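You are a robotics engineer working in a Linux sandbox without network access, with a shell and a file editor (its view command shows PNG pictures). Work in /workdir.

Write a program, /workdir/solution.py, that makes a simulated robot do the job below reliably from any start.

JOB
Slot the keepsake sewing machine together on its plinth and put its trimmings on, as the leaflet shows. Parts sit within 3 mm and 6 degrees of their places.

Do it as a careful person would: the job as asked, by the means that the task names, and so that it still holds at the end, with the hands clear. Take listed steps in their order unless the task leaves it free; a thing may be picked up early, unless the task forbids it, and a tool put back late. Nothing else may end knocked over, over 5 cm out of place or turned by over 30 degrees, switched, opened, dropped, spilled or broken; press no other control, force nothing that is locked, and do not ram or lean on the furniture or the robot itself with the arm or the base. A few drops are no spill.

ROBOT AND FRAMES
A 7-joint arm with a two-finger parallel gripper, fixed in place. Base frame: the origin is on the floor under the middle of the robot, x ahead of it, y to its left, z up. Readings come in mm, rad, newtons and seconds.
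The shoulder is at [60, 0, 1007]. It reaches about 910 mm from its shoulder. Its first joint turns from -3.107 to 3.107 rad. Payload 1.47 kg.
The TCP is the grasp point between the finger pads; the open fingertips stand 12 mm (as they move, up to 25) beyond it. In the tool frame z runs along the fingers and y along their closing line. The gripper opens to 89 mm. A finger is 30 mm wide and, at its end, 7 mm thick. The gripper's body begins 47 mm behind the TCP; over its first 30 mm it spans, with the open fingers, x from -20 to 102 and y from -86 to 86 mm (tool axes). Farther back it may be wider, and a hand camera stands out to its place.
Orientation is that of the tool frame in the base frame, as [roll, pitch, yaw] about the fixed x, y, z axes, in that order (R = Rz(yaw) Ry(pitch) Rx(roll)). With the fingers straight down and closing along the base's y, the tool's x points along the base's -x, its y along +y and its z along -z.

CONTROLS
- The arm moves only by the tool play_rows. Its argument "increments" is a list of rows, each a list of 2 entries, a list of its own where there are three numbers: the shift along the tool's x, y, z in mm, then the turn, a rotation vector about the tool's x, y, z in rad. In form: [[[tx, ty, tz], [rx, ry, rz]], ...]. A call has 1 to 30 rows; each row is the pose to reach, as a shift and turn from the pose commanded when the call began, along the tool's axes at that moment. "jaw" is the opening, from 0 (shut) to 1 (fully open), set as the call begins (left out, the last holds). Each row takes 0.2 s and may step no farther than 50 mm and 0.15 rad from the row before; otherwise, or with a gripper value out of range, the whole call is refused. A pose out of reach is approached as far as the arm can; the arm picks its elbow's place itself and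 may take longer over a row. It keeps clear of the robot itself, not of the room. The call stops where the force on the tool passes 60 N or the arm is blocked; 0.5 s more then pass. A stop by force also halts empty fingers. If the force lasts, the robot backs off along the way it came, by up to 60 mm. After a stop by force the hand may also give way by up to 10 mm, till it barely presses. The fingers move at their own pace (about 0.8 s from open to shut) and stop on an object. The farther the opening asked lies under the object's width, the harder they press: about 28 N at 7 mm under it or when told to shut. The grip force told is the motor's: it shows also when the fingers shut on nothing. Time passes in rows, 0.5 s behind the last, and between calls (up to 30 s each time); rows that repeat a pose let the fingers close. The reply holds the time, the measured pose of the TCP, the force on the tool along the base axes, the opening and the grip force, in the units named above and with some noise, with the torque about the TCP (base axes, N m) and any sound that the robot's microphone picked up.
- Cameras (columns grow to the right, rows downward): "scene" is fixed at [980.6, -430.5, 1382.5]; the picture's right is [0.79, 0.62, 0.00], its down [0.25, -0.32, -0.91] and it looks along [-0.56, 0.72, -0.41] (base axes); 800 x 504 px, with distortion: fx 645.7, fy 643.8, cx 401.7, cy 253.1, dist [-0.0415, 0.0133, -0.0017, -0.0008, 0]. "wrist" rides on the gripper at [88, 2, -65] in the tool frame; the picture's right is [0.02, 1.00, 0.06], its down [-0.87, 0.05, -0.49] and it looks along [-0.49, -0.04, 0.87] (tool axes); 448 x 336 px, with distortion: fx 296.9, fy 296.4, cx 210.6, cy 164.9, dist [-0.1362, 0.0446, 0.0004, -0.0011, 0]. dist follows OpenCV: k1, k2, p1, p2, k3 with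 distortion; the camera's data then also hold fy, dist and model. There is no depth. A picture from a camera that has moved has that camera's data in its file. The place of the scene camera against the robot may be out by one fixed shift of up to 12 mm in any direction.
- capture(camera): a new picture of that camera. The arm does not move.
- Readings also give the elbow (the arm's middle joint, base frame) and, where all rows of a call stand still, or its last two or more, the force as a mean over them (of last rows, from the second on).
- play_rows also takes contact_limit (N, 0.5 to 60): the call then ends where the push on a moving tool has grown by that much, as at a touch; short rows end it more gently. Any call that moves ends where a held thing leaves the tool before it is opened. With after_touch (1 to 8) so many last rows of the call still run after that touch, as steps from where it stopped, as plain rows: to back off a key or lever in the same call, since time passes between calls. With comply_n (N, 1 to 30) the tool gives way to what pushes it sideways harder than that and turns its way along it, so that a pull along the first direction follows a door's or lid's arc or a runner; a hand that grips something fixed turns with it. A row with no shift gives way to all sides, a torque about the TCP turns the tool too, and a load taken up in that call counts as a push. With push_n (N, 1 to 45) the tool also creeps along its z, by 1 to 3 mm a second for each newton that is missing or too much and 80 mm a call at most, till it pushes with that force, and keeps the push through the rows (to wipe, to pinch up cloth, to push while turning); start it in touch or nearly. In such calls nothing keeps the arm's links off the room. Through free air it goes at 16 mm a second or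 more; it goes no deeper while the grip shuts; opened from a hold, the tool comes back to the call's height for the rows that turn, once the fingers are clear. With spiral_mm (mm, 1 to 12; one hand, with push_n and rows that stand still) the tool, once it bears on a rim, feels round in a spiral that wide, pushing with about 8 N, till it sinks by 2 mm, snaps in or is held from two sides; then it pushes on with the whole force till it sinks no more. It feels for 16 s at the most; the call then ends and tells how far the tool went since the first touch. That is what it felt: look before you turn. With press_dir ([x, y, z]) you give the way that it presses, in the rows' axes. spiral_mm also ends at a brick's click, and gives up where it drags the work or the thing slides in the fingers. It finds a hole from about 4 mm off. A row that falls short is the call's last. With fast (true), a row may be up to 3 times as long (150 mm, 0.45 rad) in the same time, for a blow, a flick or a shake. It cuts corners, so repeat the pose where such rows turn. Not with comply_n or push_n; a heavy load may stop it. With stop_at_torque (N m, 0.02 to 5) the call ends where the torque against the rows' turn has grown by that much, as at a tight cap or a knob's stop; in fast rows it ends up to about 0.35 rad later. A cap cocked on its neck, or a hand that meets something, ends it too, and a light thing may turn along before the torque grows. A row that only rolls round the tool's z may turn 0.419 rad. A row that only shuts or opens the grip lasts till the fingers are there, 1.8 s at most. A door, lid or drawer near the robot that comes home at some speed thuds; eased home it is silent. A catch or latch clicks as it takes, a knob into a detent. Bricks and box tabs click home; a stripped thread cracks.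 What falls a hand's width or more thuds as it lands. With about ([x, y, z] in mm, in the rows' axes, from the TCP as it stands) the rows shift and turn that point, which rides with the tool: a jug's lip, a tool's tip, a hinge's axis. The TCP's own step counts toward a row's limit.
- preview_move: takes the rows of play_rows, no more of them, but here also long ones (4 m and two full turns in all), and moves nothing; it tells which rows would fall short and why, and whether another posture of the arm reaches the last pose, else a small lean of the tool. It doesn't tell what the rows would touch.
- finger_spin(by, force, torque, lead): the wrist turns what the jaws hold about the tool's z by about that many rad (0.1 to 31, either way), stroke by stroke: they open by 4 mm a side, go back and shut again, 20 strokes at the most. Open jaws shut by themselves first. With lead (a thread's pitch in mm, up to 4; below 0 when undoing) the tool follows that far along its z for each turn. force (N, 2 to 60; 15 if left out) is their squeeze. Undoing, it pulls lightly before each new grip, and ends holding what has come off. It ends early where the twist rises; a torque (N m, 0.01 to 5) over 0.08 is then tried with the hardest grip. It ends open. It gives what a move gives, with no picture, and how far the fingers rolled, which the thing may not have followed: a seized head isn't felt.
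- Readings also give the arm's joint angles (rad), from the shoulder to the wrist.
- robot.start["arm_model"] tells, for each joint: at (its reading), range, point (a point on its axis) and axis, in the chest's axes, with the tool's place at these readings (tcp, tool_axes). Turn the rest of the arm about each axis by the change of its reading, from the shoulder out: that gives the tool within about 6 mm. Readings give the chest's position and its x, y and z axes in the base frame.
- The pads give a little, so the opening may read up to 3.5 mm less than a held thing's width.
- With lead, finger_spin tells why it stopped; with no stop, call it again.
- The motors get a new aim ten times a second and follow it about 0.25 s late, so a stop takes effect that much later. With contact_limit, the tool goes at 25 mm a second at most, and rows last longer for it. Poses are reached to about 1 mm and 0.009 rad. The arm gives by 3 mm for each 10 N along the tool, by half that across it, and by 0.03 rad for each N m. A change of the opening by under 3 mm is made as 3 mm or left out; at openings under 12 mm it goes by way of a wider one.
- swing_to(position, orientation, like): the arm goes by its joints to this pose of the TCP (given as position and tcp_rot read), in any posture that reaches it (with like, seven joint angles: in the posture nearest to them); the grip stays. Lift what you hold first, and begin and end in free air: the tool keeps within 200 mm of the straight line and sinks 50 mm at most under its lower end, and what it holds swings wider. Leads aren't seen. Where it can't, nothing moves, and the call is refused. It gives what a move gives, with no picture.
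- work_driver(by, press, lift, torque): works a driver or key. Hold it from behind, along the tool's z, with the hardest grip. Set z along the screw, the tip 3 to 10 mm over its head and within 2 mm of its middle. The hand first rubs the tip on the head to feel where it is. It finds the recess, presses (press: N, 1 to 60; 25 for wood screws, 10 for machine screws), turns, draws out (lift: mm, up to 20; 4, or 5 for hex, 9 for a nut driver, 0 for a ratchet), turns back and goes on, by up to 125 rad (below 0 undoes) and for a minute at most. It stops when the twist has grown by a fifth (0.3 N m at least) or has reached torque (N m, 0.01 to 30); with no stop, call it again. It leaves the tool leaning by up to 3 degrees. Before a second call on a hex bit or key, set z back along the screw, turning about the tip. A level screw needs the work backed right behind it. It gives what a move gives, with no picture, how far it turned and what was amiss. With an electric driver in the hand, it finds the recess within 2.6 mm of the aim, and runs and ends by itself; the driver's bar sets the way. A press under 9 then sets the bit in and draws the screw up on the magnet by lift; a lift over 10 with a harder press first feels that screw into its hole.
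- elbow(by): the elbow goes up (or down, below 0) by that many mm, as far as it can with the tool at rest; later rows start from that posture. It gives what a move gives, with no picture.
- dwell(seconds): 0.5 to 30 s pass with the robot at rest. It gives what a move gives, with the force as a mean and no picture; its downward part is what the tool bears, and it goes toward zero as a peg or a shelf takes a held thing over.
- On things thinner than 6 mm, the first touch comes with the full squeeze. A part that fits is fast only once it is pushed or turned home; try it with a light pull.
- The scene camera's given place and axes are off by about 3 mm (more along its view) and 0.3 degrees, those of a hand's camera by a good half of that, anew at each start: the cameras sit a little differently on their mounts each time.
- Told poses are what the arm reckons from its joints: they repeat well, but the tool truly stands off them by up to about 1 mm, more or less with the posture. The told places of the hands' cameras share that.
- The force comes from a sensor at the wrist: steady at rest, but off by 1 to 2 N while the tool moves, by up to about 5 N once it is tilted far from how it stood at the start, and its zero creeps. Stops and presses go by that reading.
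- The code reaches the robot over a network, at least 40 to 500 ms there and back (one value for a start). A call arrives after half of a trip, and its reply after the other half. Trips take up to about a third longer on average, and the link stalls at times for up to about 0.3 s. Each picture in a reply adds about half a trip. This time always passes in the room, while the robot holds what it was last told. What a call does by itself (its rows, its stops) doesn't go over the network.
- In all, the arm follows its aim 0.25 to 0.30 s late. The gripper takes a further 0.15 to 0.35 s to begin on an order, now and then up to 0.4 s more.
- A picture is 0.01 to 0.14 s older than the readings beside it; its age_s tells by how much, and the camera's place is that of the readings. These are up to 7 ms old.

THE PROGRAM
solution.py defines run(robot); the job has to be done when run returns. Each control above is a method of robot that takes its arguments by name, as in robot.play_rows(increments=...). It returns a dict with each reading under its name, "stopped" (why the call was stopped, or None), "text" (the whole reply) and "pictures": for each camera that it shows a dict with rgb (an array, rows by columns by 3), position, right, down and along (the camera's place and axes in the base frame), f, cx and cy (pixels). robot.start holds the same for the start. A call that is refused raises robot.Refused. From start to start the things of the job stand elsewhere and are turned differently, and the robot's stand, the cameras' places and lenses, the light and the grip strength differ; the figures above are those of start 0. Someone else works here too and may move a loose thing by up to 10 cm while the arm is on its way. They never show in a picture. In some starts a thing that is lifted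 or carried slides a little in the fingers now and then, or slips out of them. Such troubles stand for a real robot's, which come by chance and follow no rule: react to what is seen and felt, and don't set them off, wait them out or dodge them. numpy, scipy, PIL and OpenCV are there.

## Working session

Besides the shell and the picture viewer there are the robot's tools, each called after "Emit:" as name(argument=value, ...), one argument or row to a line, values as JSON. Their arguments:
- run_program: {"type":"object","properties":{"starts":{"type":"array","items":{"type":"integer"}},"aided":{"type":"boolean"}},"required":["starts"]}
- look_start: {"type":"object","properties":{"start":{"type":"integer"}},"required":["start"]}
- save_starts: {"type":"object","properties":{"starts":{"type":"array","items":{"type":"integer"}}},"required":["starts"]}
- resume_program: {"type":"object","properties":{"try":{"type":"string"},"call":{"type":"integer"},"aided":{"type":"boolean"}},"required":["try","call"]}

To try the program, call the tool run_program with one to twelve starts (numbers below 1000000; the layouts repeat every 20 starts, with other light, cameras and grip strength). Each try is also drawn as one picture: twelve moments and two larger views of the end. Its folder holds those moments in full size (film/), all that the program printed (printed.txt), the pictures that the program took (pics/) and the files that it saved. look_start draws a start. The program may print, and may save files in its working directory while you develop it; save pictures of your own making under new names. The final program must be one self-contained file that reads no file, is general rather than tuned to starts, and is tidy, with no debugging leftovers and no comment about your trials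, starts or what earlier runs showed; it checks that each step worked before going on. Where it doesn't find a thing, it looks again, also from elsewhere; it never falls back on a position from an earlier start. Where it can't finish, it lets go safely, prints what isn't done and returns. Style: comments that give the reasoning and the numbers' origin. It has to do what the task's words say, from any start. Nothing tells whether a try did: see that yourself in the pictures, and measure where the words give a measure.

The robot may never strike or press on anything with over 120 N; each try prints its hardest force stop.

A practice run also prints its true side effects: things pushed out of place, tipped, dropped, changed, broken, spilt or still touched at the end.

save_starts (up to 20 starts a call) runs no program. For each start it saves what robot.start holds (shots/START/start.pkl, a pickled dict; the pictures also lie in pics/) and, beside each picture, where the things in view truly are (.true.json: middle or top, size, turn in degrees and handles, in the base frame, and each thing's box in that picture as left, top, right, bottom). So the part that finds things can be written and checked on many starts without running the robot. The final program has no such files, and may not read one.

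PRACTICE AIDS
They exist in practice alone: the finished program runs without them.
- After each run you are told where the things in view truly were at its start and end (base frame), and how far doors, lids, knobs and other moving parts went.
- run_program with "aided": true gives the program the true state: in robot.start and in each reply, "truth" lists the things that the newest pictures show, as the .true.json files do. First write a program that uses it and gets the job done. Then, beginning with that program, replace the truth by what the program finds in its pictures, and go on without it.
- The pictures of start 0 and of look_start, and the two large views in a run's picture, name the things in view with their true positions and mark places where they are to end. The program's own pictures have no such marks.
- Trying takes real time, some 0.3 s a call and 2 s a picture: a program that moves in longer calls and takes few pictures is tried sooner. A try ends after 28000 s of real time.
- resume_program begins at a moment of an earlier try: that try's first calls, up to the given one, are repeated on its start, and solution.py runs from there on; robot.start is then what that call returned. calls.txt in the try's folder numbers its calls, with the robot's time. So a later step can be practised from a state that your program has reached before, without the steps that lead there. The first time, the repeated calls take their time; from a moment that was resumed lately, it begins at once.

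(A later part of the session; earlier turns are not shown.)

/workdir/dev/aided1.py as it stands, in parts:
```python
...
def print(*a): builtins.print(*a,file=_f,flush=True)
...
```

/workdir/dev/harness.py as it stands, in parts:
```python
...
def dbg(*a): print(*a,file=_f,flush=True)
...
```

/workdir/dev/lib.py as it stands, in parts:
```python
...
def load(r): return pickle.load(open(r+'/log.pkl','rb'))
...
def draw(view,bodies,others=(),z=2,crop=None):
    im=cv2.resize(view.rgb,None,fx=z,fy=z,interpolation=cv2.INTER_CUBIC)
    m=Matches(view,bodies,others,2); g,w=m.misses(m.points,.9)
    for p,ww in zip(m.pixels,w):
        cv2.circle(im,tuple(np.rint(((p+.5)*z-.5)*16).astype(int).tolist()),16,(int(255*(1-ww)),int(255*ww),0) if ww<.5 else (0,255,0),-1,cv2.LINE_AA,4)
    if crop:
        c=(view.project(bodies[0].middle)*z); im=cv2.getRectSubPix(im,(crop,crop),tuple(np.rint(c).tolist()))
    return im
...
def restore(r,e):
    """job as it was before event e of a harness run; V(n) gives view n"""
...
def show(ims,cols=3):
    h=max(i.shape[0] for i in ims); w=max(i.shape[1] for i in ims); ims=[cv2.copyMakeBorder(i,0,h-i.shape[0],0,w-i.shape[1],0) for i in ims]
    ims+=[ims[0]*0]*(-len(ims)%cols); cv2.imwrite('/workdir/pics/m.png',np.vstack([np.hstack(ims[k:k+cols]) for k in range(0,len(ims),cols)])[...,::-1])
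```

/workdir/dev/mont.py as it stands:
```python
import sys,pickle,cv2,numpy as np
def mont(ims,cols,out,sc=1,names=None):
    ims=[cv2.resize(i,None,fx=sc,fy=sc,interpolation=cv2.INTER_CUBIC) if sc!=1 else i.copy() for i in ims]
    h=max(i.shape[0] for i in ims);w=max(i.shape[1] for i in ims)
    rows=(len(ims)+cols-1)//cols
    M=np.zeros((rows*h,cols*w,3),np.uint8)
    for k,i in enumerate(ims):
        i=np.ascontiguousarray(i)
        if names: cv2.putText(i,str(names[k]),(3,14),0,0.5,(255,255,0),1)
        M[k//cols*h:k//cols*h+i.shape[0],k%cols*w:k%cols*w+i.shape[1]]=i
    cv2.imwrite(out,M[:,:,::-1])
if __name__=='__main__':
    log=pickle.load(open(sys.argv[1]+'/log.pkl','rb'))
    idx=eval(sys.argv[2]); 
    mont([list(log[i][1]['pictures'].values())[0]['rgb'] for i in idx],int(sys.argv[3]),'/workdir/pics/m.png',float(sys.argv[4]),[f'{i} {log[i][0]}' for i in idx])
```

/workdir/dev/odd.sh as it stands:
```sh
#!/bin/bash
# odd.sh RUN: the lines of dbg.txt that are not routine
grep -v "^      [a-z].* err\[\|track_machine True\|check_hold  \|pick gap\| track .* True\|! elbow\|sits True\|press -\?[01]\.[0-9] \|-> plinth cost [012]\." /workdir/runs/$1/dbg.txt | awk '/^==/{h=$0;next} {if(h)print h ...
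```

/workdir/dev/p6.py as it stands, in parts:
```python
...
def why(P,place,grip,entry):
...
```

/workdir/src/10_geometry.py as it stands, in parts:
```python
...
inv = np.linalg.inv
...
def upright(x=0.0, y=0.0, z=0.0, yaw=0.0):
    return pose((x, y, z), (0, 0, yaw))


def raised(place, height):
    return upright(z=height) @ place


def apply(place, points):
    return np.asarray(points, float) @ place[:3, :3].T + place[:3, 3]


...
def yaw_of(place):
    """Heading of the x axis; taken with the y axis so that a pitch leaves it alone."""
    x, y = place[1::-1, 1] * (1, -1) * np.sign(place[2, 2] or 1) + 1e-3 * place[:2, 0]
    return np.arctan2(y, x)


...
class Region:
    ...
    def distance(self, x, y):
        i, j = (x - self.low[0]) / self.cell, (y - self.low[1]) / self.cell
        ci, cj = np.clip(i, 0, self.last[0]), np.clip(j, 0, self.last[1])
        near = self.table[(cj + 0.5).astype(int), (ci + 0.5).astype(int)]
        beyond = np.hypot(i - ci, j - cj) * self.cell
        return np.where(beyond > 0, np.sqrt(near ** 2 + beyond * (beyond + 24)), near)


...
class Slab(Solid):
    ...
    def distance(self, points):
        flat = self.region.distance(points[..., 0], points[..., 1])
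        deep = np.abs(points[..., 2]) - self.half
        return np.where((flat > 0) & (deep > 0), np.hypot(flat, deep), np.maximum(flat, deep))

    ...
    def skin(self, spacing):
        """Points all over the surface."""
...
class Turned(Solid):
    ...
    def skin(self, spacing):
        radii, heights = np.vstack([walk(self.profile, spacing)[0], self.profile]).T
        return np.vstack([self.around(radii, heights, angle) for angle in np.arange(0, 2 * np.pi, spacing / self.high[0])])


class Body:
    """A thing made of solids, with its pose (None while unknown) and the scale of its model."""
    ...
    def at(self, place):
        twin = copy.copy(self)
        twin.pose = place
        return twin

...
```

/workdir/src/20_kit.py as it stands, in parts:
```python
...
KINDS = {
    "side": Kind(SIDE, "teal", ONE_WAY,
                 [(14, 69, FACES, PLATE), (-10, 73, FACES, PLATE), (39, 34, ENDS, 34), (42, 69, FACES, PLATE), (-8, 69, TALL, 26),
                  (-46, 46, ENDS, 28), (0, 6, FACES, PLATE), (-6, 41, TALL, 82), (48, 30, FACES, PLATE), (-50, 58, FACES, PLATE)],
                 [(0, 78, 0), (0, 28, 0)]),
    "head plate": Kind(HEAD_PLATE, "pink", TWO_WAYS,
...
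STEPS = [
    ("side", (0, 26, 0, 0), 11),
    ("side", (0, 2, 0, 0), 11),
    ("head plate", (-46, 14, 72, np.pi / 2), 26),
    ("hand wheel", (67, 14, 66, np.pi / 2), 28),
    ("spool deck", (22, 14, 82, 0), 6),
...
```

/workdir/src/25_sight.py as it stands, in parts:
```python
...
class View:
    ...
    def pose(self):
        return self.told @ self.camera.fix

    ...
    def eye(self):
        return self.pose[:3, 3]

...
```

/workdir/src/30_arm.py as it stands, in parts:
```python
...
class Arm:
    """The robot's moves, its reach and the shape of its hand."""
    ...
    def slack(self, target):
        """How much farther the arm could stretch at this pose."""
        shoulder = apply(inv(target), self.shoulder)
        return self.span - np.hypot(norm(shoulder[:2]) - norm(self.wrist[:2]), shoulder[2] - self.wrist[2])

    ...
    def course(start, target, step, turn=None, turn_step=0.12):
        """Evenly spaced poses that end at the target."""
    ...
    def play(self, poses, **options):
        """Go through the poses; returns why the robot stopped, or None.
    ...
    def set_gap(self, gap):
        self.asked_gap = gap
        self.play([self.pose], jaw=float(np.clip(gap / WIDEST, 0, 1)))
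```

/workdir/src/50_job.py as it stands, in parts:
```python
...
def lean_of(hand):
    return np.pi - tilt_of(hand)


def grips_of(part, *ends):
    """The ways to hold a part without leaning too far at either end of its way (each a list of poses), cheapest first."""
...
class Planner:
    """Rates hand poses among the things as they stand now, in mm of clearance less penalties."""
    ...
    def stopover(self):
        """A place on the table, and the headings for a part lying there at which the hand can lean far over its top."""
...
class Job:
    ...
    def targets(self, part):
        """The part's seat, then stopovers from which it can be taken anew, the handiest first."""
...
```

```bash
cd /workdir/dev && cat > a.py <<'E'
import sys; sys.argv=sys.argv[:1]
from p6 import *
job,b,V,ev,log=restore('026_start119',301); p=b.parts[9]; P=Planner(b,p)
print('stand',b.stand.pose[:3,3],np.degrees(yaw_of(b.stand.pose)),'plinth',b.plinth.pose[:3,3],np.degrees(yaw_of(b.plinth.pose)))
print([ (t['name'],t['centre'],t['tilt'],t['yaw']) for t in log[298][1]['truth']])
T=job.targets(p)[1]
sources=[p.pose@t for t in p.kind.twins]; goals=[T.base.pose@q for q in T.poses]; alone=p.at(np.eye(4))
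print([g[:3,3] for g in goals])
for g in grips_of(p,sources,goals):
    if alone.distance(apply(g.pose,b.arm.skin(g.opening))).min()<1.5: continue
    s=[why(P,q,g,12) for q in sources]
    if 'OK' in s: print('%.1f'%g.cost,s,[(why(P,q,g,T.entry),round(lean_of(q@g.pose),2),round(b.arm.slack(q@g.pose))) for q in goals])
print(P.stopover()[1])
ims=[]
for n in (209,251,253,297,298): v=V(n); ims.append(draw(v,[b.stand],[],1 if n%2 else .6))
show(ims)
E
python3 a.py; sed -n '/e237/,/e246/p' ../runs/026_start119/dbg.txt
```

```text
stand [316.76 535.76 755.07] -53.44093592678227 plinth [427.45 417.72 754.4 ] -43.35183195352826
[('slotted plinth', [438.0, 408.0, 752.0], 0, -39.0), ('heart sign', [500.0, 236.0, 778.0], 58, -113.0), ('pink pincushion', [377.0, 424.0, 767.0], 0, 20.0), ('silver thimble', [466.0, 352.0, 764.0], 0, 147.0), ('grey rest', [618.0, 240.0, 745.0], 0, -65.0), ('keepsake leaflet', [630.0, 485.0, 881.0], 0, -53.0), ('grey parts stand', [316.0, 534.0, 747.0], 0, -53.0)]
[array([256.88, 491.35, 755.63]), array([256.88, 491.35, 755.63])]
6.6 ['lean', 'OK'] [('slack', np.float64(0.79), -2), ('0:parts stand:tip', np.float64(0.78), 328)]
6.6 ['OK', 'lean'] [('0:parts stand:tip', np.float64(0.78), 328), ('slack', np.float64(0.79), -2)]
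6.9 ['OK', 'lean'] [('0:parts stand:tip', np.float64(0.93), 334), ('slack', np.float64(0.95), -34)]
6.9 ['lean', 'OK'] [('slack', np.float64(0.95), -34), ('0:table:body', np.float64(0.93), 334)]
6.9 ['lean', 'OK'] [('slack', np.float64(0.95), -34), ('0:parts stand:tip', np.float64(0.93), 334)]
6.9 ['OK', 'lean'] [('0:table:body', np.float64(0.93), 334), ('slack', np.float64(0.95), -34)]
6.9 ['lean', 'OK'] [('0:parts stand:tip', np.float64(0.64), 33), ('0:parts stand:tip', np.float64(0.62), 315)]
6.9 ['OK', 'lean'] [('0:parts stand:tip', np.float64(0.62), 315), ('0:parts stand:tip', np.float64(0.64), 33)]
7.1 ['lean', 'OK'] [('slack', np.float64(0.79), -2), ('0:parts stand:tip', np.float64(0.78), 328)]
7.1 ['OK', 'lean'] [('0:parts stand:tip', np.float64(0.78), 328), ('slack', np.float64(0.79), -2)]
7.2 ['OK', 'lean'] [('0:parts stand:tip', np.float64(1.09), 334), ('slack', np.float64(1.11), -63)]
7.2 ['lean', 'OK'] [('slack', np.float64(1.11), -63), ('0:table:body', np.float64(1.09), 334)]
7.2 ['lean', 'OK'] [('slack', np.float64(1.11), -63), ('0:parts stand:tip', np.float64(1.09), 334)]
7.2 ['OK', 'lean'] [('0:table:body', np.float64(1.09), 334), ('slack', np.float64(1.11), -63)]
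7.4 ['OK', 'lean'] [('0:parts stand:tip', np.float64(0.93), 334), ('slack', np.float64(0.95), -34)]
7.4 ['lean', 'OK'] [('slack', np.float64(0.95), -34), ('0:table:body', np.float64(0.93), 334)]
7.4 ['lean', 'OK'] [('slack', np.float64(0.95), -34), ('0:parts stand:tip', np.float64(0.93), 334)]
7.4 ['OK', 'lean'] [('0:table:body', np.float64(0.93), 334), ('slack', np.float64(0.95), -34)]
7.4 ['lean', 'OK'] [('0:parts stand:tip', np.float64(0.64), 33), ('0:parts stand:tip', np.float64(0.62), 315)]
7.4 ['OK', 'lean'] [('0:parts stand:tip', np.float64(0.62), 315), ('0:parts stand:tip', np.float64(0.64), 33)]
7.7 ['OK', 'lean'] [('0:parts stand:tip', np.float64(1.09), 334), ('slack', np.float64(1.11), -63)]
7.7 ['lean', 'OK'] [('slack', np.float64(1.11), -63), ('0:table:body', np.float64(1.09), 334)]
7.7 ['lean', 'OK'] [('slack', np.float64(1.11), -63), ('0:parts stand:tip', np.float64(1.09), 334)]
7.7 ['OK', 'lean'] [('0:table:body', np.float64(1.09), 334), ('slack', np.float64(1.11), -63)]
[np.float64(-2.356194490192345), np.float64(-1.9634954084936207), np.float64(0.0), np.float64(0.39269908169872414), np.float64(0.7853981633974483), np.float64(1.1780972450961724)]
  [e237 p248] check_hold  [0.5, 0.52] [-0.5 -0.   0.1 -0.5] err[-1.5 -1.1  6. ] t0/1
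  [e238 p248] track_machine True 0.47 [-0.1 -0.1 -0.1 -0. ] err[-1.3  1.2  1.4] t0/0
     press 14.8 (14.8, [0, 0, 0]) (14.3, [0, 1, 0]) (14.8, [0, 0, 1])
  [e239 p250] check_hold SLID [0.51, 0.53] [-0.8 -0.   1.  -1. ] err[-1.8 -1.3  8.9] t0/2
  [e240 p250] track_machine True 0.48 [0.4 0.3 0.1 0. ] err[-1.   1.5  1.4] t0/0
     press 17.9 (18.1, [0, 1, 1]) (17.9, [1, 1, 0])
  [e241 p252] check_hold SLID [0.4, 0.53] [-2.8 -0.   1.6 -1.8] err[-1.1 -1.1  6.1] t2/3
  [e242 p252] track_machine True 0.47 [ 0.1  0.1 -0.   0.1] err[-0.9  1.6  1.4] t0/0
     press 5.5 (5.2, [-1, 0, 1]) (5.5, [1, 0, 0])
     ! elbow ['out of reach, approached as far as the arm can: row 1'] None z=810
     TRUTH moved pink pincushion [-3.  1.  0.] tilt 0
  [e243 p254] check_hold  [0.57, 0.57] [ 1.  -0.1 -1.4  0.2] err[-1.3 -0.6  6.1] t0/1
  [e244 p254] track parts stand True 0.82 err[-1.5  0.7  0.2] t0/0
  [e245 p256] check_hold  [0.56, 0.57] [-1.4 -0.1  0.8 -0.5] err[-1.3 -0.8  6. ] t0/1
  [e246 p256] track parts stand True 0.78 err[-1.5  0.6  0.4] t0/0
```

View /workdir/pics/m.png

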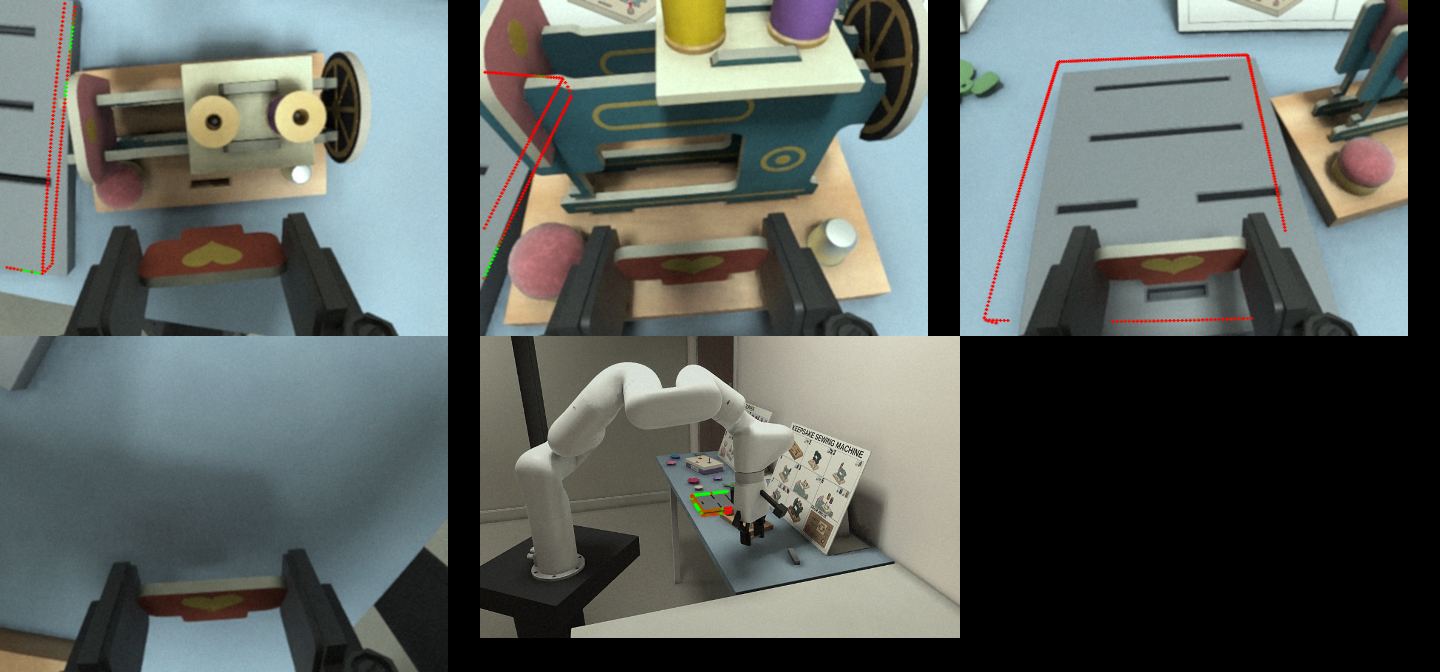

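```bash
cd /workdir && sed -n 1,75p runs/026_start119/dbg.txt | cut -c1-150
```

```text
  [e0 p12] survey level 739.1 scale 0.956 [0.48, 0.64, 0.61, 0.39, 0.24, 0.24, 0.42, 0.32, 0.47, 0.41, 0.27, 0.27, 0.31, 0.31, 0.41, 0.38, 0.38, 0.26,
      plinth err[ 0.5 -0.3  0.4] t0/0 
      parts stand err[-0.7  1.1 -0.3] t0/0 
      rest err[-1.8  1.1 -0.2] t0/0 
      side err[ 0.9 -0.3  0.4] t1/0 
      side err[ 0.7 -0.4  1. ] t0/0 
      head plate err[-0.5  1.3 -0.3] t0/0 
      hand wheel err[-0.7 -0.4  1.5] t0/0 
      spool deck err[-1.6 -0.6  0.6] t0/0 
      yellow spool err[-0.3  0.5  0.6] t0/0 
      purple spool err[ 0.7 -1.6  0.6] t0/0 
      thimble err[-0.6 -1.1  0.1] t0/0 
      pincushion err[-0.1  0.2  0.2] t0/0 
      heart sign err[-1.1  0.6  1.2] t0/0 (181s)
== side t=44 real=181 [ 0.5  0.8 -0.5  0.9  0.4  1.4  2.2]
  [e1 p12] transfer side -> plinth cost 0.0 w4 open14 lean 0.01 room 4.0
  [e3 p14] track side True 0.44 err[ 1.4 -0.  -0.3] t1/0
  [e2 p14] pick gap 3.5 (12s)
  [e4 p16] check_hold  [0.17, 0.18] [ 1.5 -0.7 -0.6  2. ] err[ 0.4 -0.8  0.3] t0/0
  [e5 p16] track_machine True 0.71 [0.6 0.5 0.6 0.1] err[1.1 0.1 1.1] t0/0
  [e6 p18] check_hold  [0.2, 0.21] [ 0.5 -0.4 -1.1  0.3] err[ 0.3 -0.2 -0.4] t0/0
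  [e7 p18] track_machine True 0.68 [0.2 0.1 0.4 0. ] err[1.3 0.3 1.4] t0/0
     press 7.8 (7.9, [0, -1, 0]) (7.9, [0, 0, 0])
  [e8 p20] check_hold  [0.19, 0.18] [ 0.  -0.5 -1.1  0.1] err[ 0.8 -1.2  0.5] t0/0
  [e9 p20] track_machine True 0.69 [ 0.1 -0.2  0.1 -0. ] err[1.4 0.1 1.6] t0/0
     press 7.4 (8.1, [0, -1, 1]) (7.5, [0, 0, 0]) (7.4, [0, -1, 0])
  [e10 p22] check_hold  [0.17, 0.17] [-0.7 -0.6 -1.4 -0.7] err[ 1.2 -0.5 -0.2] t0/0
  [e11 p22] track_machine True 0.7 [-0.   0.  -0.1  0. ] err[0.4 0.1 1.5] t0/0
     press -2.2 (7.1, [0, 0, 0]) (-2.2, [0, 0, 1])
  [e13 p24] track_machine True 0.63 [-0.8 -0.  -0.5 -0.2] err[0.6 0.1 1. ] t0/0
  [e12 p24] sits True 0.37 [ 0.5 -0.1  0.3 -0.3  0.5 -0.1] err[ 1.5 -0.4  0.7] t0/0
== side t=129 real=248 [ 0.9  0.5 -0.2  1.7  0.1  1.   1.5]
  [e14 p24] transfer side -> plinth cost 0.0 w4 open14 lean 0.00 room 4.0
  [e16 p26] track side True 0.51 err[ 1.3 -0.9  0.3] t1/0
  [e15 p26] pick gap 3.5 (13s)
  [e17 p28] check_hold  [0.17, 0.17] [ 0.5 -0.  -1.7 -0.1] err[ 0.4 -0.5  0.9] t0/0
  [e18 p28] track_machine True 0.45 [-0.  -0.   0.2  0. ] err[0.6 0.  1.2] t0/0
  [e19 p30] check_hold  [0.19, 0.2] [-0.7 -0.3 -0.2 -0.3] err[ 0.6 -1.3  1.4] t0/0
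  [e20 p30] track_machine True 0.49 [0.8 0.5 1.  0. ] err[1.4 0.5 2.2] t0/0
     press 7.8 (7.2, [0, -1, 0]) (7.9, [0, 0, 2])
  [e21 p32] check_hold  [0.16, 0.17] [-0.8 -0.1 -0.4 -0.8] err[ 1.2 -1.   1.4] t0/1
  [e22 p32] track_machine True 0.39 [ 0.5  1.4  1.5 -0.1] err[ 1.9 -0.1  3.6] t0/0
     press 6.6 (6.6, [0, -1, 0]) (6.6, [0, 0, 0])
  [e23 p34] check_hold  [0.17, 0.18] [-0.8 -0.2 -1.  -0.8] err[ 0.8 -1.5  0.2] t0/1
  [e24 p34] track_machine True 0.48 [-0.4 -0.2 -1.1 -0.1] err[ 1.5 -0.3  2.5] t0/0
     press -2.0 (5.8, [0, 0, 1]) (-1.9, [1, 0, 1])
  [e26 p36] track_machine True 0.43 [-1.1  0.4 -1.   0. ] err[1.4 0.1 1.5] t0/0
  [e25 p36] sits True 0.38 [-1.   0.9 -1.1  0.5  1.2 -0.2] err[ 1.5 -0.1  1.2] t0/0
== head plate t=188 real=327 [ 0.9  0.4 -0.2  1.8  0.1  1.   1.5]
  [e27 p36] transfer head plate -> plinth cost 0.6 w4 open14 lean 0.00 room 4.0
  [e29 p38] track head plate True 0.59 err[ 1.2  0.2 -0.1] t0/0
  [e28 p38] pick gap 3.5 (12s)
  [e30 p40] check_hold  [0.14, 0.14] [ 0.  -0.  -1.   0.1] err[0.1 1.1 0.6] t0/1
  [e31 p40] track_machine True 0.5 [-1.3  0.3 -0.6 -0.6] err[0.  0.4 0.8] t0/0
  [e32 p42] check_hold  [0.15, 0.15] [-0.3 -0.  -0.5 -2.4] err[0.2 0.2 0.2] t0/0
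  [e33 p42] track_machine True 0.5 [-0.  -0.1 -0.2  0.1] err[-0.   0.3  0.7] t0/0
     press -0.7 (-0.5, [0, 0, 1])
  [e35 p44] track_machine True 0.47 [ 0.2 -0.1 -0.4  0. ] err[0.2 0.2 0.3] t0/0
  [e34 p44] sits True 0.46 [-0.2  1.   0.5 -0.6 -1.1 -0.1] err[-0.2  0.3  0.7] t0/0
== hand wheel t=221 real=376 [ 0.8  0.4  0.1  1.7 -0.   1.   0.1]
  [e36 p44] transfer hand wheel -> plinth cost 0.6 w4 open14 lean 0.00 room 4.0
  [e38 p46] track hand wheel True 0.4 err[-2.5  0.3  2.9] t0/0
  [e37 p46] pick gap 3.9 (13s)
  [e39 p48] check_hold  [0.28, 0.29] [-0.4 -0.2  0.6  1.9] err[0.5 1.5 2.5] t0/2
  [e40 p48] track_machine True 0.47 [-0.3  1.5 -0.9  0. ] err[-0.   1.7 -0.6] t0/0
  [e41 p50] check_hold  [0.25, 0.25] [ 1.4 -0.3  3.2  5.6] err[0.5 2.1 2.1] t0/2
  [e42 p50] track_machine True 0.46 [-0.8 -0.  -0.5 -0. ] err[-0.8  1.7 -1.1] t0/0
     press 3.0 (3.3, [0, 0, 1]) (3.4, [0, 0, 1])
  [e43 p52] check_hold  [0.25, 0.25] [-0.9 -0.3  0.7 -0.1] err[0.7 1.9 1.8] t0/1
  [e44 p52] track_machine True 0.46 [ 0.3 -0.  -0.3 -0.1] err[-0.5  1.6 -1.5] t0/0
     press 3.5 (3.1, [0, 0, 1]) (3.4, [1, 0, 1])
  [e45 p54] check_hold  [0.22, 0.22] [-1.4 -0.3  1.2 -2.3] err[0.7 1.2 1.9] t0/1
  [e46 p54] track_machine True 0.46 [-0.7  0.2  0.1  0.1] err[-1.2  1.9 -1.4] t0/0
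     press 20.0 (20.4, [0, 0, 1]) (20.1, [0, 0, 1])
  [e47 p56] check_hold  [0.25, 0.25] [-0.9 -0.3  1.1  0.1] err[1.1 2.  2.2] t0/2
```

```bash
cd /workdir && dev/odd.sh 026_start116 | grep -v "fell short\|identify\|hunt" | head -50; grep -B8 -m1 "stopped in row 9" runs/026_start116/dbg.txt | cut -c1-220
```

```text
  [e0 p12] survey level 748.2 scale 0.935 [0.56, 0.68, 0.81, 0.53, 0.41, 0.4, 0.56, 0.39, 0.66, 0.58, 0.44, 0.48, 0.44, 0.59, 0.37, 0.26] err[-0.1 -0.1 -2. ] t0/0 
== side t=57 real=132 [ 0.6  0.7 -0.2  1.2 -0.3  0.8  0.8]
     press 8.5 (8.4, [0, 0, 0]) (8.5, [-1, 1, 0])
     press 9.0 (9.4, [-1, 0, 0]) (8.7, [0, 1, 0]) (9.0, [0, 1, 1])
     TRUTH moved slotted plinth [ 1. -6.  0.] tilt 0
== spool deck t=259 real=357 [ 0.4  0.7  0.2  1.2 -0.2  1.3 -0. ]
     TRUTH moved slotted plinth [-6. -2.  0.] tilt 0
     TRUTH moved pink head plate [-5. -2.  0.] tilt 0
     TRUTH moved hand wheel [-7. -2.  0.] tilt 0
  SETBACK the spool deck is not where it was
  [e66 p82] take_stock lost: (22s)
     TRUTH moved slotted plinth [-3. -1.  0.] tilt 0
     TRUTH moved pink head plate [-3. -1.  0.] tilt 0
     TRUTH moved hand wheel [-4. -2.  0.] tilt 0
     TRUTH moved slotted plinth [-3. -2.  0.] tilt 0
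     TRUTH moved hand wheel [-3. -3.  0.] tilt 0
     TRUTH moved pink head plate [-2. -2.  0.] tilt 0
     ! play_rows [] stopped in row 9: the force on the tool passed its limit at 73 N (the readings are from after the stop); the commanded pose is now the measured one z=
  SETBACK stopped in row 9: the force on the tool passed its limit at 73 N (the readings are from after the stop); the commanded pose is now the measured one
     feel 4 short 124.8 [0.1, -0.4, 1.0]
     TRUTH moved slotted plinth [-24.  -8.   0.] tilt 0
     TRUTH moved pink head plate [-29.  -9.   0.] tilt 0
     TRUTH moved hand wheel [-20.  -2.   0.] tilt 0
  [e140 p162] track_machine False 0.17 [0. 0. 0. 0.] err[23.1  7.  -1.3] t0/0
  [e141 p162] find_machine 0.43 err[-0.  -0.6 -1.2] t0/0 (11s)
  [e139 p162] take_stock lost: spool deck (63s)
  [e151 p165] transfer spool deck -> plinth None
  [e152 p165] transfer spool deck -> table None
  [e153 p165] transfer spool deck -> table None
  [e154 p165] transfer spool deck -> table cost 3.2 w50 open60 lean 0.78 room 4.0
  [e157 p169] check_hold SLID [0.49, 0.58] [-1.1 -0.2  2.9  3.6] err[-0.2 -0.  -1.4] t42/42
     ! play_rows [] stopped in row 9: the force on the tool passed its limit at 77 N (the readings are from after the stop); the commanded pose is now the measured one z=
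  SETBACK stopped in row 9: the force on the tool passed its limit at 77 N (the readings are from after the stop); the commanded pose is now the measured one
     feel 4 short 126.5 [0.4, -0.2, 0.3]
     TRUTH moved slotted plinth [-37. -11.   0.] tilt 0
     TRUTH moved pink head plate [-25.  -6.   0.] tilt 0
     TRUTH moved hand wheel [-44. -20.   0.] tilt 0
  [e169 p186] track_machine False 0.05 [ 0.  0.  0. -0.] err[36.3 12.1 -1. ] t0/0
  [e170 p186] find_machine 0.39 err[ 0.2  0.2 -0.9] t2/0 (12s)
  [e168 p186] take_stock lost: spool deck (66s)
  [e180 p189] transfer spool deck -> plinth None
  [e181 p189] transfer spool deck -> table None
  [e182 p189] transfer spool deck -> table None
  [e183 p189] transfer spool deck -> table cost 10.1 w4 open14 lean 0.80 room 4.0
  SETBACK the spool deck could not be put in its place
END t=1162 real=1317 built 4
  [e134 p152] track spool deck True 0.79 err[ 0.2  0.6 -1.6] t0/0
  [e133 p152] pick gap 31.1 (10s)
  [e135 p154] check_hold  [0.52, 0.52] [-0.8 -0.  -0.4  0.1] err[ 0.1  0.4 -2. ] t0/0
  [e136 p154] track_machine True 0.59 [0.2 0.3 0.  0. ] err[-0.8 -0.9 -1.5] t0/0
  [e137 p156] check_hold  [0.58, 0.58] [-1.1  0.1 -0.3 -0.1] err[-0.2 -0.4 -1.9] t0/0
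  [e138 p156] track_machine True 0.6 [-0.1 -0.1  0.2 -0. ] err[-0.9 -1.  -1.3] t0/0
     press -0.6 (-0.4, [0, 0, 1])
  SETBACK the arm fell short
     ! play_rows [] stopped in row 9: the force on the tool passed its limit at 73 N (the readings are from after the stop); the commanded pose is now the measured one z=872
```

```bash
cd /workdir && cat dev/build.sh; cat > dev/t_push.py <<'E'

def run(robot):
    arm=Arm(robot); z0=arm.pose[2,3]; home=arm.pose
    def rep(tag): s=arm.state; print(tag,'z %.1f'%(s['position'][2]-z0),s['ft_force'],(s['stopped'] or '')[:110])
    rep('start')
    arm.play(arm.course(home,raised(home,-12),2.5),contact_limit=18); rep('firm')
    arm.state=robot.dwell(seconds=1); rep('dwell')
    if not arm.state['stopped']:
        arm.play([raised(arm.pose,6)]); rep('up6')
        arm.play([raised(arm.pose,6)]); rep('up6')
    for step,f in ((2.5,10),(2.5,4),(1,4),(1,10),(0.5,4),(1,18),(2.5,18)):
        for _ in range(2): arm.play([raised(home,3)])
        rep('  up')
        arm.play(arm.course(arm.pose,raised(home,-9 if step==.5 else -20),step),contact_limit=f); rep('step %s f %s'%(step,f))
    for _ in range(2): arm.play([raised(home,1)])
    for k in range(7):
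        arm.play([raised(arm.pose,-2)]); rep('static %d'%k)
E
dev/build.sh dev/t_push.py
```

```text
#!/bin/bash
# build.sh [extra files]: joins the sources into solution.py
cd /workdir; python - "$@" <<'P'
import glob,sys
open('solution.py','w').write('\n\n\n'.join(open(p).read().strip('\n') for p in sorted(glob.glob('src/*.py'))+sys.argv[1:])+'\n')
P
cd /tmp && python -c "import sys; sys.path.insert(0,'/workdir'); import solution" && wc -l /workdir/solution.py
1899 /workdir/solution.py
```

Emit:
resume_program(
  try="026_start117",
  call=171,
)

```text
start 117: the program crashed; ended at 323 s after 0 calls; force stops 0; side effects: keep deck is still touched; picture: runs/027_start117/film.png
truly, at the start (base frame, mm): slotted plinth middle [463.0, 457.0, 753.0], turned 131.0 degrees; machine side middle [293.0, 627.0, 793.0], turned -48.0 degrees; machine side middle [257.0, 594.0, 793.0], turned -48.0 degrees; pink head plate middle [185.0, 596.0, 764.0], turned 132.0 degrees; hand wheel middle [241.0, 534.0, 767.0], turned 132.0 degrees; heart sign middle [175.0, 530.0, 764.0], turned 132.0 degrees; spool deck middle [536.0, 185.0, 750.0], turned -168.0 degrees; yellow miniature spool middle [463.0, 265.0, 750.0], turned 103.0 degrees; purple miniature spool middle [382.0, 383.0, 750.0], turned -136.0 degrees; pink pincushion middle [489.0, 323.0, 752.0], turned -99.0 degrees; silver thimble middle [325.0, 422.0, 750.0], turned -141.0 degrees; grey rest middle [574.0, 334.0, 745.0], turned -28.0 degrees; keepsake leaflet middle [453.0, 682.0, 883.0], turned -42.0 degrees; grey parts stand middle [232.0, 581.0, 747.0], turned -48.0 degrees
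truly, at the end (base frame, mm): slotted plinth middle [464.0, 457.0, 753.0], turned 131.0 degrees; machine side middle [458.0, 462.0, 793.0], turned 131.0 degrees; machine side middle [441.0, 446.0, 793.0], turned 131.0 degrees; pink head plate middle [483.0, 415.0, 832.0], turned 41.0 degrees; hand wheel middle [411.0, 498.0, 825.0], turned -139.0 degrees; heart sign middle [175.0, 530.0, 764.0], turned 132.0 degrees; spool deck middle [441.0, 466.0, 846.0], turned 131.0 degrees; yellow miniature spool middle [463.0, 265.0, 750.0], turned 103.0 degrees; purple miniature spool middle [382.0, 383.0, 750.0], turned -136.0 degrees; pink pincushion middle [489.0, 323.0, 752.0], turned -99.0 degrees; silver thimble middle [325.0, 422.0, 750.0], turned -141.0 degrees; keepsake leaflet middle [453.0, 682.0, 883.0], turned -42.0 degrees; grey rest middle [574.0, 334.0, 745.0], turned -28.0 degrees; grey parts stand middle [232.0, 581.0, 747.0], turned -48.0 degrees; leaf spray middle [174.0, 756.0, 745.0], turned -42.0 degrees; small cream petal ring middle [80.0, 666.0, 747.0], turned 27.0 degrees
Traceback (most recent call last):
  File "solution.py", line 1885, in run
    arm=Arm(robot); z0=arm.pose[2,3]; home=arm.pose
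  File "solution.py", line 839, in __init__
    self.mount = inv(self.pose) @ camera_pose(robot.start["pictures"]["wrist"])
                                              ~~~~~~~~~~~~~~~~~~~~~~~^^^^^^^^^
KeyError: 'wrist'
```

```bash
cd /workdir && sed -i 's/arm=Arm(robot);/robot.start["pictures"]=robot.capture(camera="wrist")["pictures"]; arm=Arm(robot);/' dev/t_push.py && dev/build.sh dev/t_push.py
```

```text
1899 /workdir/solution.py
```

Emit:
resume_program(
  try="026_start117",
  call=171,
  aided=true,
)

```text
start 117: the program ran to its end; ended at 375 s after 35 calls; force stops 0; side effects: keep deck is still touched; picture: runs/028_start117/film.png
truly, at the start (base frame, mm): slotted plinth middle [463.0, 457.0, 753.0], turned 131.0 degrees; machine side middle [293.0, 627.0, 793.0], turned -48.0 degrees; machine side middle [257.0, 594.0, 793.0], turned -48.0 degrees; pink head plate middle [185.0, 596.0, 764.0], turned 132.0 degrees; hand wheel middle [241.0, 534.0, 767.0], turned 132.0 degrees; heart sign middle [175.0, 530.0, 764.0], turned 132.0 degrees; spool deck middle [536.0, 185.0, 750.0], turned -168.0 degrees; yellow miniature spool middle [463.0, 265.0, 750.0], turned 103.0 degrees; purple miniature spool middle [382.0, 383.0, 750.0], turned -136.0 degrees; pink pincushion middle [489.0, 323.0, 752.0], turned -99.0 degrees; silver thimble middle [325.0, 422.0, 750.0], turned -141.0 degrees; grey rest middle [574.0, 334.0, 745.0], turned -28.0 degrees; keepsake leaflet middle [453.0, 682.0, 883.0], turned -42.0 degrees; grey parts stand middle [232.0, 581.0, 747.0], turned -48.0 degrees
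truly, at the end (base frame, mm): slotted plinth middle [464.0, 457.0, 753.0], turned 131.0 degrees; machine side middle [460.0, 463.0, 793.0], turned 131.0 degrees; machine side middle [443.0, 447.0, 793.0], turned 131.0 degrees; pink head plate middle [487.0, 417.0, 832.0], turned 41.0 degrees; hand wheel middle [415.0, 500.0, 826.0], turned -139.0 degrees; heart sign middle [175.0, 530.0, 764.0], turned 132.0 degrees; spool deck middle [444.0, 468.0, 846.0], turned 131.0 degrees; yellow miniature spool middle [463.0, 265.0, 750.0], turned 103.0 degrees; purple miniature spool middle [382.0, 383.0, 750.0], turned -136.0 degrees; pink pincushion middle [489.0, 323.0, 752.0], turned -99.0 degrees; silver thimble middle [325.0, 422.0, 750.0], turned -141.0 degrees; keepsake leaflet middle [453.0, 682.0, 883.0], turned -42.0 degrees; grey rest middle [574.0, 334.0, 745.0], turned -28.0 degrees; grey parts stand middle [232.0, 581.0, 747.0], turned -48.0 degrees; leaf spray middle [174.0, 756.0, 745.0], turned -42.0 degrees; small cream petal ring middle [80.0, 666.0, 747.0], turned 27.0 degrees
start z 0.0 [-0.3, -0.2, 5.3] 
firm z -0.3 [0.1, -1.0, 19.3] 
dwell z -0.3 [0.2, -0.9, 19.3] 
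up6 z -0.4 [0.1, -0.3, 12.0] 
up6 z -0.3 [-0.3, 0.2, 5.0] 
  up z 1.6 [-0.2, 0.2, -0.7] 
step 2.5 f 10 z -0.3 [0.1, -0.2, 0.4] stopped in row 6: the force on the tool changed by as much as was asked; the commanded pose now lies on the ro
  up z 2.9 [-0.3, 0.2, -0.6] 
step 2.5 f 4 z -0.5 [-0.1, 0.0, 0.3] stopped in row 3: the force on the tool changed by as much as was asked; the commanded pose now lies on the ro
  up z 3.3 [-0.3, 0.0, -0.6] 
step 1 f 4 z -0.4 [-0.2, 0.2, 0.1] stopped in row 8: the force on the tool changed by as much as was asked; the commanded pose now lies on the ro
  up z 2.8 [-0.4, 0.3, -0.5] 
step 1 f 10 z -0.2 [-0.1, 0.0, 0.2] stopped in row 13: the force on the tool changed by as much as was asked; the commanded pose now lies on the r
  up z 3.0 [0.6, -1.0, 1.4] 
step 0.5 f 4 z -0.5 [-0.1, -0.2, 0.2] stopped in row 13: the force on the tool changed by as much as was asked; the commanded pose now lies on the r
  up z 2.4 [-0.2, 0.0, -0.7] 
step 1 f 18 z -0.5 [0.0, -0.1, -0.2] stopped in row 20: the force on the tool changed by as much as was asked; the commanded pose now lies on the r
  up z 2.7 [-0.2, 0.0, -0.5] 
step 2.5 f 18 z -0.6 [-0.1, -0.2, 0.0] stopped in row 10: the force on the tool changed by as much as was asked; the commanded pose now lies on the r
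static 0 z -0.4 [-0.4, 0.4, -0.1] 
static 1 z -0.5 [-0.2, -0.1, 2.1] 
static 2 z -0.5 [-0.1, -0.1, 4.6] 
static 3 z -0.5 [0.1, -0.4, 6.8] 
static 4 z -0.6 [-0.4, -0.1, 9.2] 
static 5 z -0.6 [-0.2, -0.2, 11.6] 
static 6 z -0.7 [0.1, -1.2, 14.1]
```

```bash
cd /workdir/dev; cat > final.py <<'E'
"""true end offsets of the parts in the plinth's frame (harness runs)"""
from lib import *
K={'side':'machine side','yellow spool':'yellow mini','purple spool':'purple mini'}
for r in sys.argv[1:]:
    if 'built 10' not in open(r+'/dbg.txt').read(): continue
    log=load(r); ev=pickle.load(open(r+'/events.pkl','rb'))[-1]; s=ev['scale']
    T=max((rep.get('truth',[]) for _,rep in log[-3:]),key=len)
    p=[t for t in T if 'plinth' in t['name']][0]; P=upright(*p['centre'][:2],p['centre'][2]+2*s,yaw_of(ev['poses'][0]))
    out=[]
    for name,seat,_ in STEPS:
        b=Body(name,KINDS[name].solids,upright(*(s*np.array(seat[:3])),seat[3]),s)
        d=min((apply(inv(P),t['centre'])-b.middle for t in T if K.get(name,name) in t['name']),key=norm,default=np.full(3,np.nan)); out.append(d)
    out=np.array(out); print(r[-12:],'y',out[:,1].round(1),'max x %.1f z %.1f'%(np.nanmax(abs(out[:,0])),np.nanmax(abs(out[:,2]))))
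E
python3 final.py ../runs/014* ../runs/015* ../runs/018* ../runs/020* ../runs/026* 2>&1 | tail -40
```

```text
/014_start46 y [0.  0.4 0.3 0.3 0.7 0.2 0.7 0.8 1.2 0.7] max x 0.6 z 1.2
/014_start52 y [ 0.1 -0.2  0.  -0.1 -0.3 -0.7  0.1 -0.4 -0.3  0.2] max x 0.7 z 19.2
/014_start56 y [ 0.  -0.4  0.  -0.2  0.2  0.6 -0.2 -0.9  0.4 -0.3] max x 0.8 z 18.3
/014_start58 y [ 0.4  0.5 -0.3  0.5  0.7  1.2  0.3  0.5 -0.5  0.3] max x 1.2 z 0.6
/015_start48 y [-0.3 -0.2  0.2  0.3 -0.   0.2 -0.1  1.2 -0.6 -0.9] max x 1.2 z 18.7
/015_start49 y [ 0.4 -0.3 -0.1  0.2  0.3  0.3  0.3 -0.5 -0.  -0.2] max x 0.9 z 17.9
/015_start60 y [ 0.2  0.4  0.2 -0.1  0.6  0.9  0.3  1.2  0.1 -0. ] max x 0.6 z 18.8
/015_start61 y [ 0.3  0.  -0.2  0.3  0.1 -0.9 -0.3  0.6 -0.5  0.2] max x 1.3 z 17.9
/015_start70 y [-0.5  0.4  0.3 -0.2 -0.2 -0.9  0.6  0.1  0.9 -0.2] max x 0.8 z 16.9
/018_start80 y [ 0.1  0.5 -0.3  0.3  0.5  0.8  1.1  0.7 -0.2  0. ] max x 1.5 z 0.5
/018_start81 y [ 0.2  0.5  0.1  0.3  0.4 -0.3  0.3 -0.2  0.8  0.7] max x 0.9 z 1.1
/018_start83 y [1.  0.5 0.7 0.4 0.7 0.7 1.2 0.8 0.1 0.4] max x 1.0 z 0.8
/018_start84 y [ 0.6  0.3  0.   0.2  0.5 -0.3 -0.8 -0.3 -0.5 -0.1] max x 0.8 z 0.7
/018_start86 y [0.7 0.3 0.3 0.2 0.6 0.9 0.3 0.8 0.6 0.1] max x 1.6 z 1.3
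/018_start88 y [-0.3 -1.  -0.7 -0.4 -0.   0.2 -0.7 -0.  -0.1 -0.3] max x 1.2 z 0.9
/018_start89 y [-0.4 -0.3 -0.6 -0.2 -0.6 -0.2  0.1  0.4 -0.5 -0.5] max x 1.1 z 0.5
/018_start90 y [ 0.1 -0.3 -0.5 -0.8 -0.6 -0.8 -0.5 -0.2 -0.7 -0.2] max x 0.8 z 0.5
/018_start96 y [ 0.3  0.5  0.4  0.5 -0.2  0.1  0.3  1.   0.7  0.4] max x 1.0 z 0.7
/018_start97 y [-0.8  0.  -0.2 -0.7 -0.6 -1.1 -0.9 -0.6 -1.4 -0.8] max x 0.6 z 0.4
/018_start98 y [-0.4 -0.4  0.1  0.1 -0.8 -0.3 -0.5  0.1 -0.1  0.2] max x 0.7 z 0.7
020_start104 y [-0.3  0.2 -0.  -0.1 -0.5 -1.1  0.1 -0.5  0.4 -0.1] max x 1.2 z 0.7
020_start105 y [ 0.9  0.7  0.4  0.6  1.   0.7  1.   0.1  0.7 -0.1] max x 0.8 z 0.8
/020_start82 y [ 0.5  0.4  0.  -0.1  0.8  1.2  0.1  1.   0.8 -0. ] max x 0.9 z 1.0
/020_start92 y [0.  0.7 0.3 0.7 0.4 1.1 0.7 0.1 0.2 0.2] max x 0.8 z 0.9
/020_start93 y [-0.3 -0.1 -0.9 -0.5  0.3 -0.6 -0.2 -0.8 -0.2 -0.6] max x 0.8 z 0.8
/020_start94 y [ 1.   1.2  2.3  1.2  3.   2.7  2.4 -0.4  0.5 -0.1] max x 1.2 z 0.8
/020_start95 y [ 0.4  0.8  0.1  0.3  0.6  0.9 -0.4  0.7 -0.   0.6] max x 0.6 z 0.9
026_start114 y [ 0.3 -0.6 -0.1  0.2 -0.3 -0.1 -0.5 -0.7 -0.3 -0.2] max x 0.8 z 0.8
026_start115 y [-0.3 -0.5 -0.6 -0.1 -0.5 -0.4 -0.6 -0.4 -0.9  0. ] max x 0.5 z 0.7
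026_start118 y [0.3 0.4 1.  0.7 0.5 1.1 0.2 0.7 0.2 0.3] max x 0.8 z 0.6
```

```bash
cd /workdir && cat > dev/t_push.py <<'E'

def run(robot):
    robot.start["pictures"]=robot.capture(camera="wrist")["pictures"]; arm=Arm(robot); home=arm.pose
    y=upright(yaw=np.radians(131))[:3,1]
    def rep(tag):
        s=arm.state; T={t['name']:np.array(t['centre']) for t in robot.capture(camera="wrist")['truth']}
        print(tag,'hand y %.1f z %.1f'%((arm.pose-home)[:3,3]@y,(arm.pose-home)[2,3]),s['ft_force'],bool(s['stopped']),'plinth %.1f'%((T['slotted plinth']-(464,457,0))@y),
          [round(float((T[n]-T['slotted plinth'])@y-13.4),1) for n in ('pink head plate','spool deck','hand wheel')])
    rep('start')
    arm.play([raised(arm.pose,4)]); rep('unsprung')
    arm.play(arm.course(arm.pose,raised(arm.pose,-12),2.5),contact_limit=18); rep('firm')
    arm.play([raised(arm.pose,12)]); rep('unsprung')
    for d in (3,3,-3,-3,-3,-3,3):
        arm.play(arm.course(arm.pose,pose(d*y)@arm.pose,1)); rep('side %d'%d)
    arm.set_gap(45); rep('open')
    arm.state=robot.dwell(seconds=5); rep('later')
E
dev/build.sh dev/t_push.py
```

```text
1898 /workdir/solution.py
```

Emit:
resume_program(
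  try="026_start117",
  call=171,
  aided=true,
)

```text
start 117: the program ran to its end; ended at 352 s after 26 calls; force stops 0; side effects: the hand isn't clear of keep deck; picture: runs/029_start117/film.png
truly, at the start (base frame, mm): slotted plinth middle [463.0, 457.0, 753.0], turned 131.0 degrees; machine side middle [293.0, 627.0, 793.0], turned -48.0 degrees; machine side middle [257.0, 594.0, 793.0], turned -48.0 degrees; pink head plate middle [185.0, 596.0, 764.0], turned 132.0 degrees; hand wheel middle [241.0, 534.0, 767.0], turned 132.0 degrees; heart sign middle [175.0, 530.0, 764.0], turned 132.0 degrees; spool deck middle [536.0, 185.0, 750.0], turned -168.0 degrees; yellow miniature spool middle [463.0, 265.0, 750.0], turned 103.0 degrees; purple miniature spool middle [382.0, 383.0, 750.0], turned -136.0 degrees; pink pincushion middle [489.0, 323.0, 752.0], turned -99.0 degrees; silver thimble middle [325.0, 422.0, 750.0], turned -141.0 degrees; grey rest middle [574.0, 334.0, 745.0], turned -28.0 degrees; keepsake leaflet middle [453.0, 682.0, 883.0], turned -42.0 degrees; grey parts stand middle [232.0, 581.0, 747.0], turned -48.0 degrees
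truly, at the end (base frame, mm): slotted plinth middle [464.0, 457.0, 753.0], turned 131.0 degrees; machine side middle [458.0, 461.0, 793.0], turned 131.0 degrees; machine side middle [440.0, 446.0, 793.0], turned 131.0 degrees; pink head plate middle [483.0, 414.0, 832.0], turned 41.0 degrees; hand wheel middle [411.0, 498.0, 825.0], turned -139.0 degrees; heart sign middle [175.0, 530.0, 764.0], turned 132.0 degrees; spool deck middle [440.0, 465.0, 846.0], turned 131.0 degrees; yellow miniature spool middle [463.0, 265.0, 750.0], turned 103.0 degrees; purple miniature spool middle [382.0, 383.0, 750.0], turned -136.0 degrees; pink pincushion middle [489.0, 323.0, 752.0], turned -99.0 degrees; silver thimble middle [325.0, 422.0, 750.0], turned -141.0 degrees; keepsake leaflet middle [453.0, 682.0, 883.0], turned -42.0 degrees; grey rest middle [574.0, 334.0, 745.0], turned -28.0 degrees; grey parts stand middle [232.0, 581.0, 747.0], turned -48.0 degrees; leaf spray middle [174.0, 756.0, 745.0], turned -42.0 degrees; small cream petal ring middle [80.0, 666.0, 747.0], turned 27.0 degrees
start hand y 0.0 z 0.0 [-0.3, -0.2, 5.3] False plinth 0.0 [-0.2, -1.9, -0.3]
unsprung hand y 1.3 z -0.1 [-0.3, 0.4, 0.3] False plinth 0.0 [0.5, -0.5, -0.3]
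firm hand y -2.1 z -0.3 [0.0, -0.4, 14.6] False plinth 0.0 [-3.0, -3.4, -3.1]
unsprung hand y 1.8 z -0.1 [-0.6, 0.4, 0.2] False plinth 0.0 [0.5, -0.5, 0.4]
side 3 hand y 3.6 z 0.0 [-0.1, -0.1, -0.1] False plinth 0.0 [1.9, 2.3, 1.1]
side 3 hand y 7.1 z 0.0 [0.0, -0.1, -0.3] False plinth 0.0 [4.8, 5.9, 3.9]
side -3 hand y 3.7 z 0.0 [-0.1, 0.2, -0.3] False plinth 0.0 [2.6, 2.3, 1.1]
side -3 hand y 0.4 z 0.1 [-0.5, 0.3, -0.3] False plinth 0.0 [-0.2, -0.5, -0.3]
side -3 hand y -2.0 z 0.1 [-0.3, 0.3, -0.2] False plinth 0.0 [-2.4, -2.7, -2.5]
side -3 hand y -4.5 z 0.2 [-0.2, 0.2, -0.4] False plinth 0.0 [-3.8, -5.5, -3.9]
side 3 hand y -2.1 z -0.1 [-0.1, -0.1, -0.6] False plinth 0.0 [-2.4, -3.4, -2.5]
open hand y -2.1 z 0.0 [-0.3, 0.1, -0.5] False plinth 0.0 [0.5, -0.5, -0.3]
later hand y -2.1 z 0.0 [-0.3, 0.1, -0.4] False plinth 0.0 [0.5, -0.5, -0.3]
```

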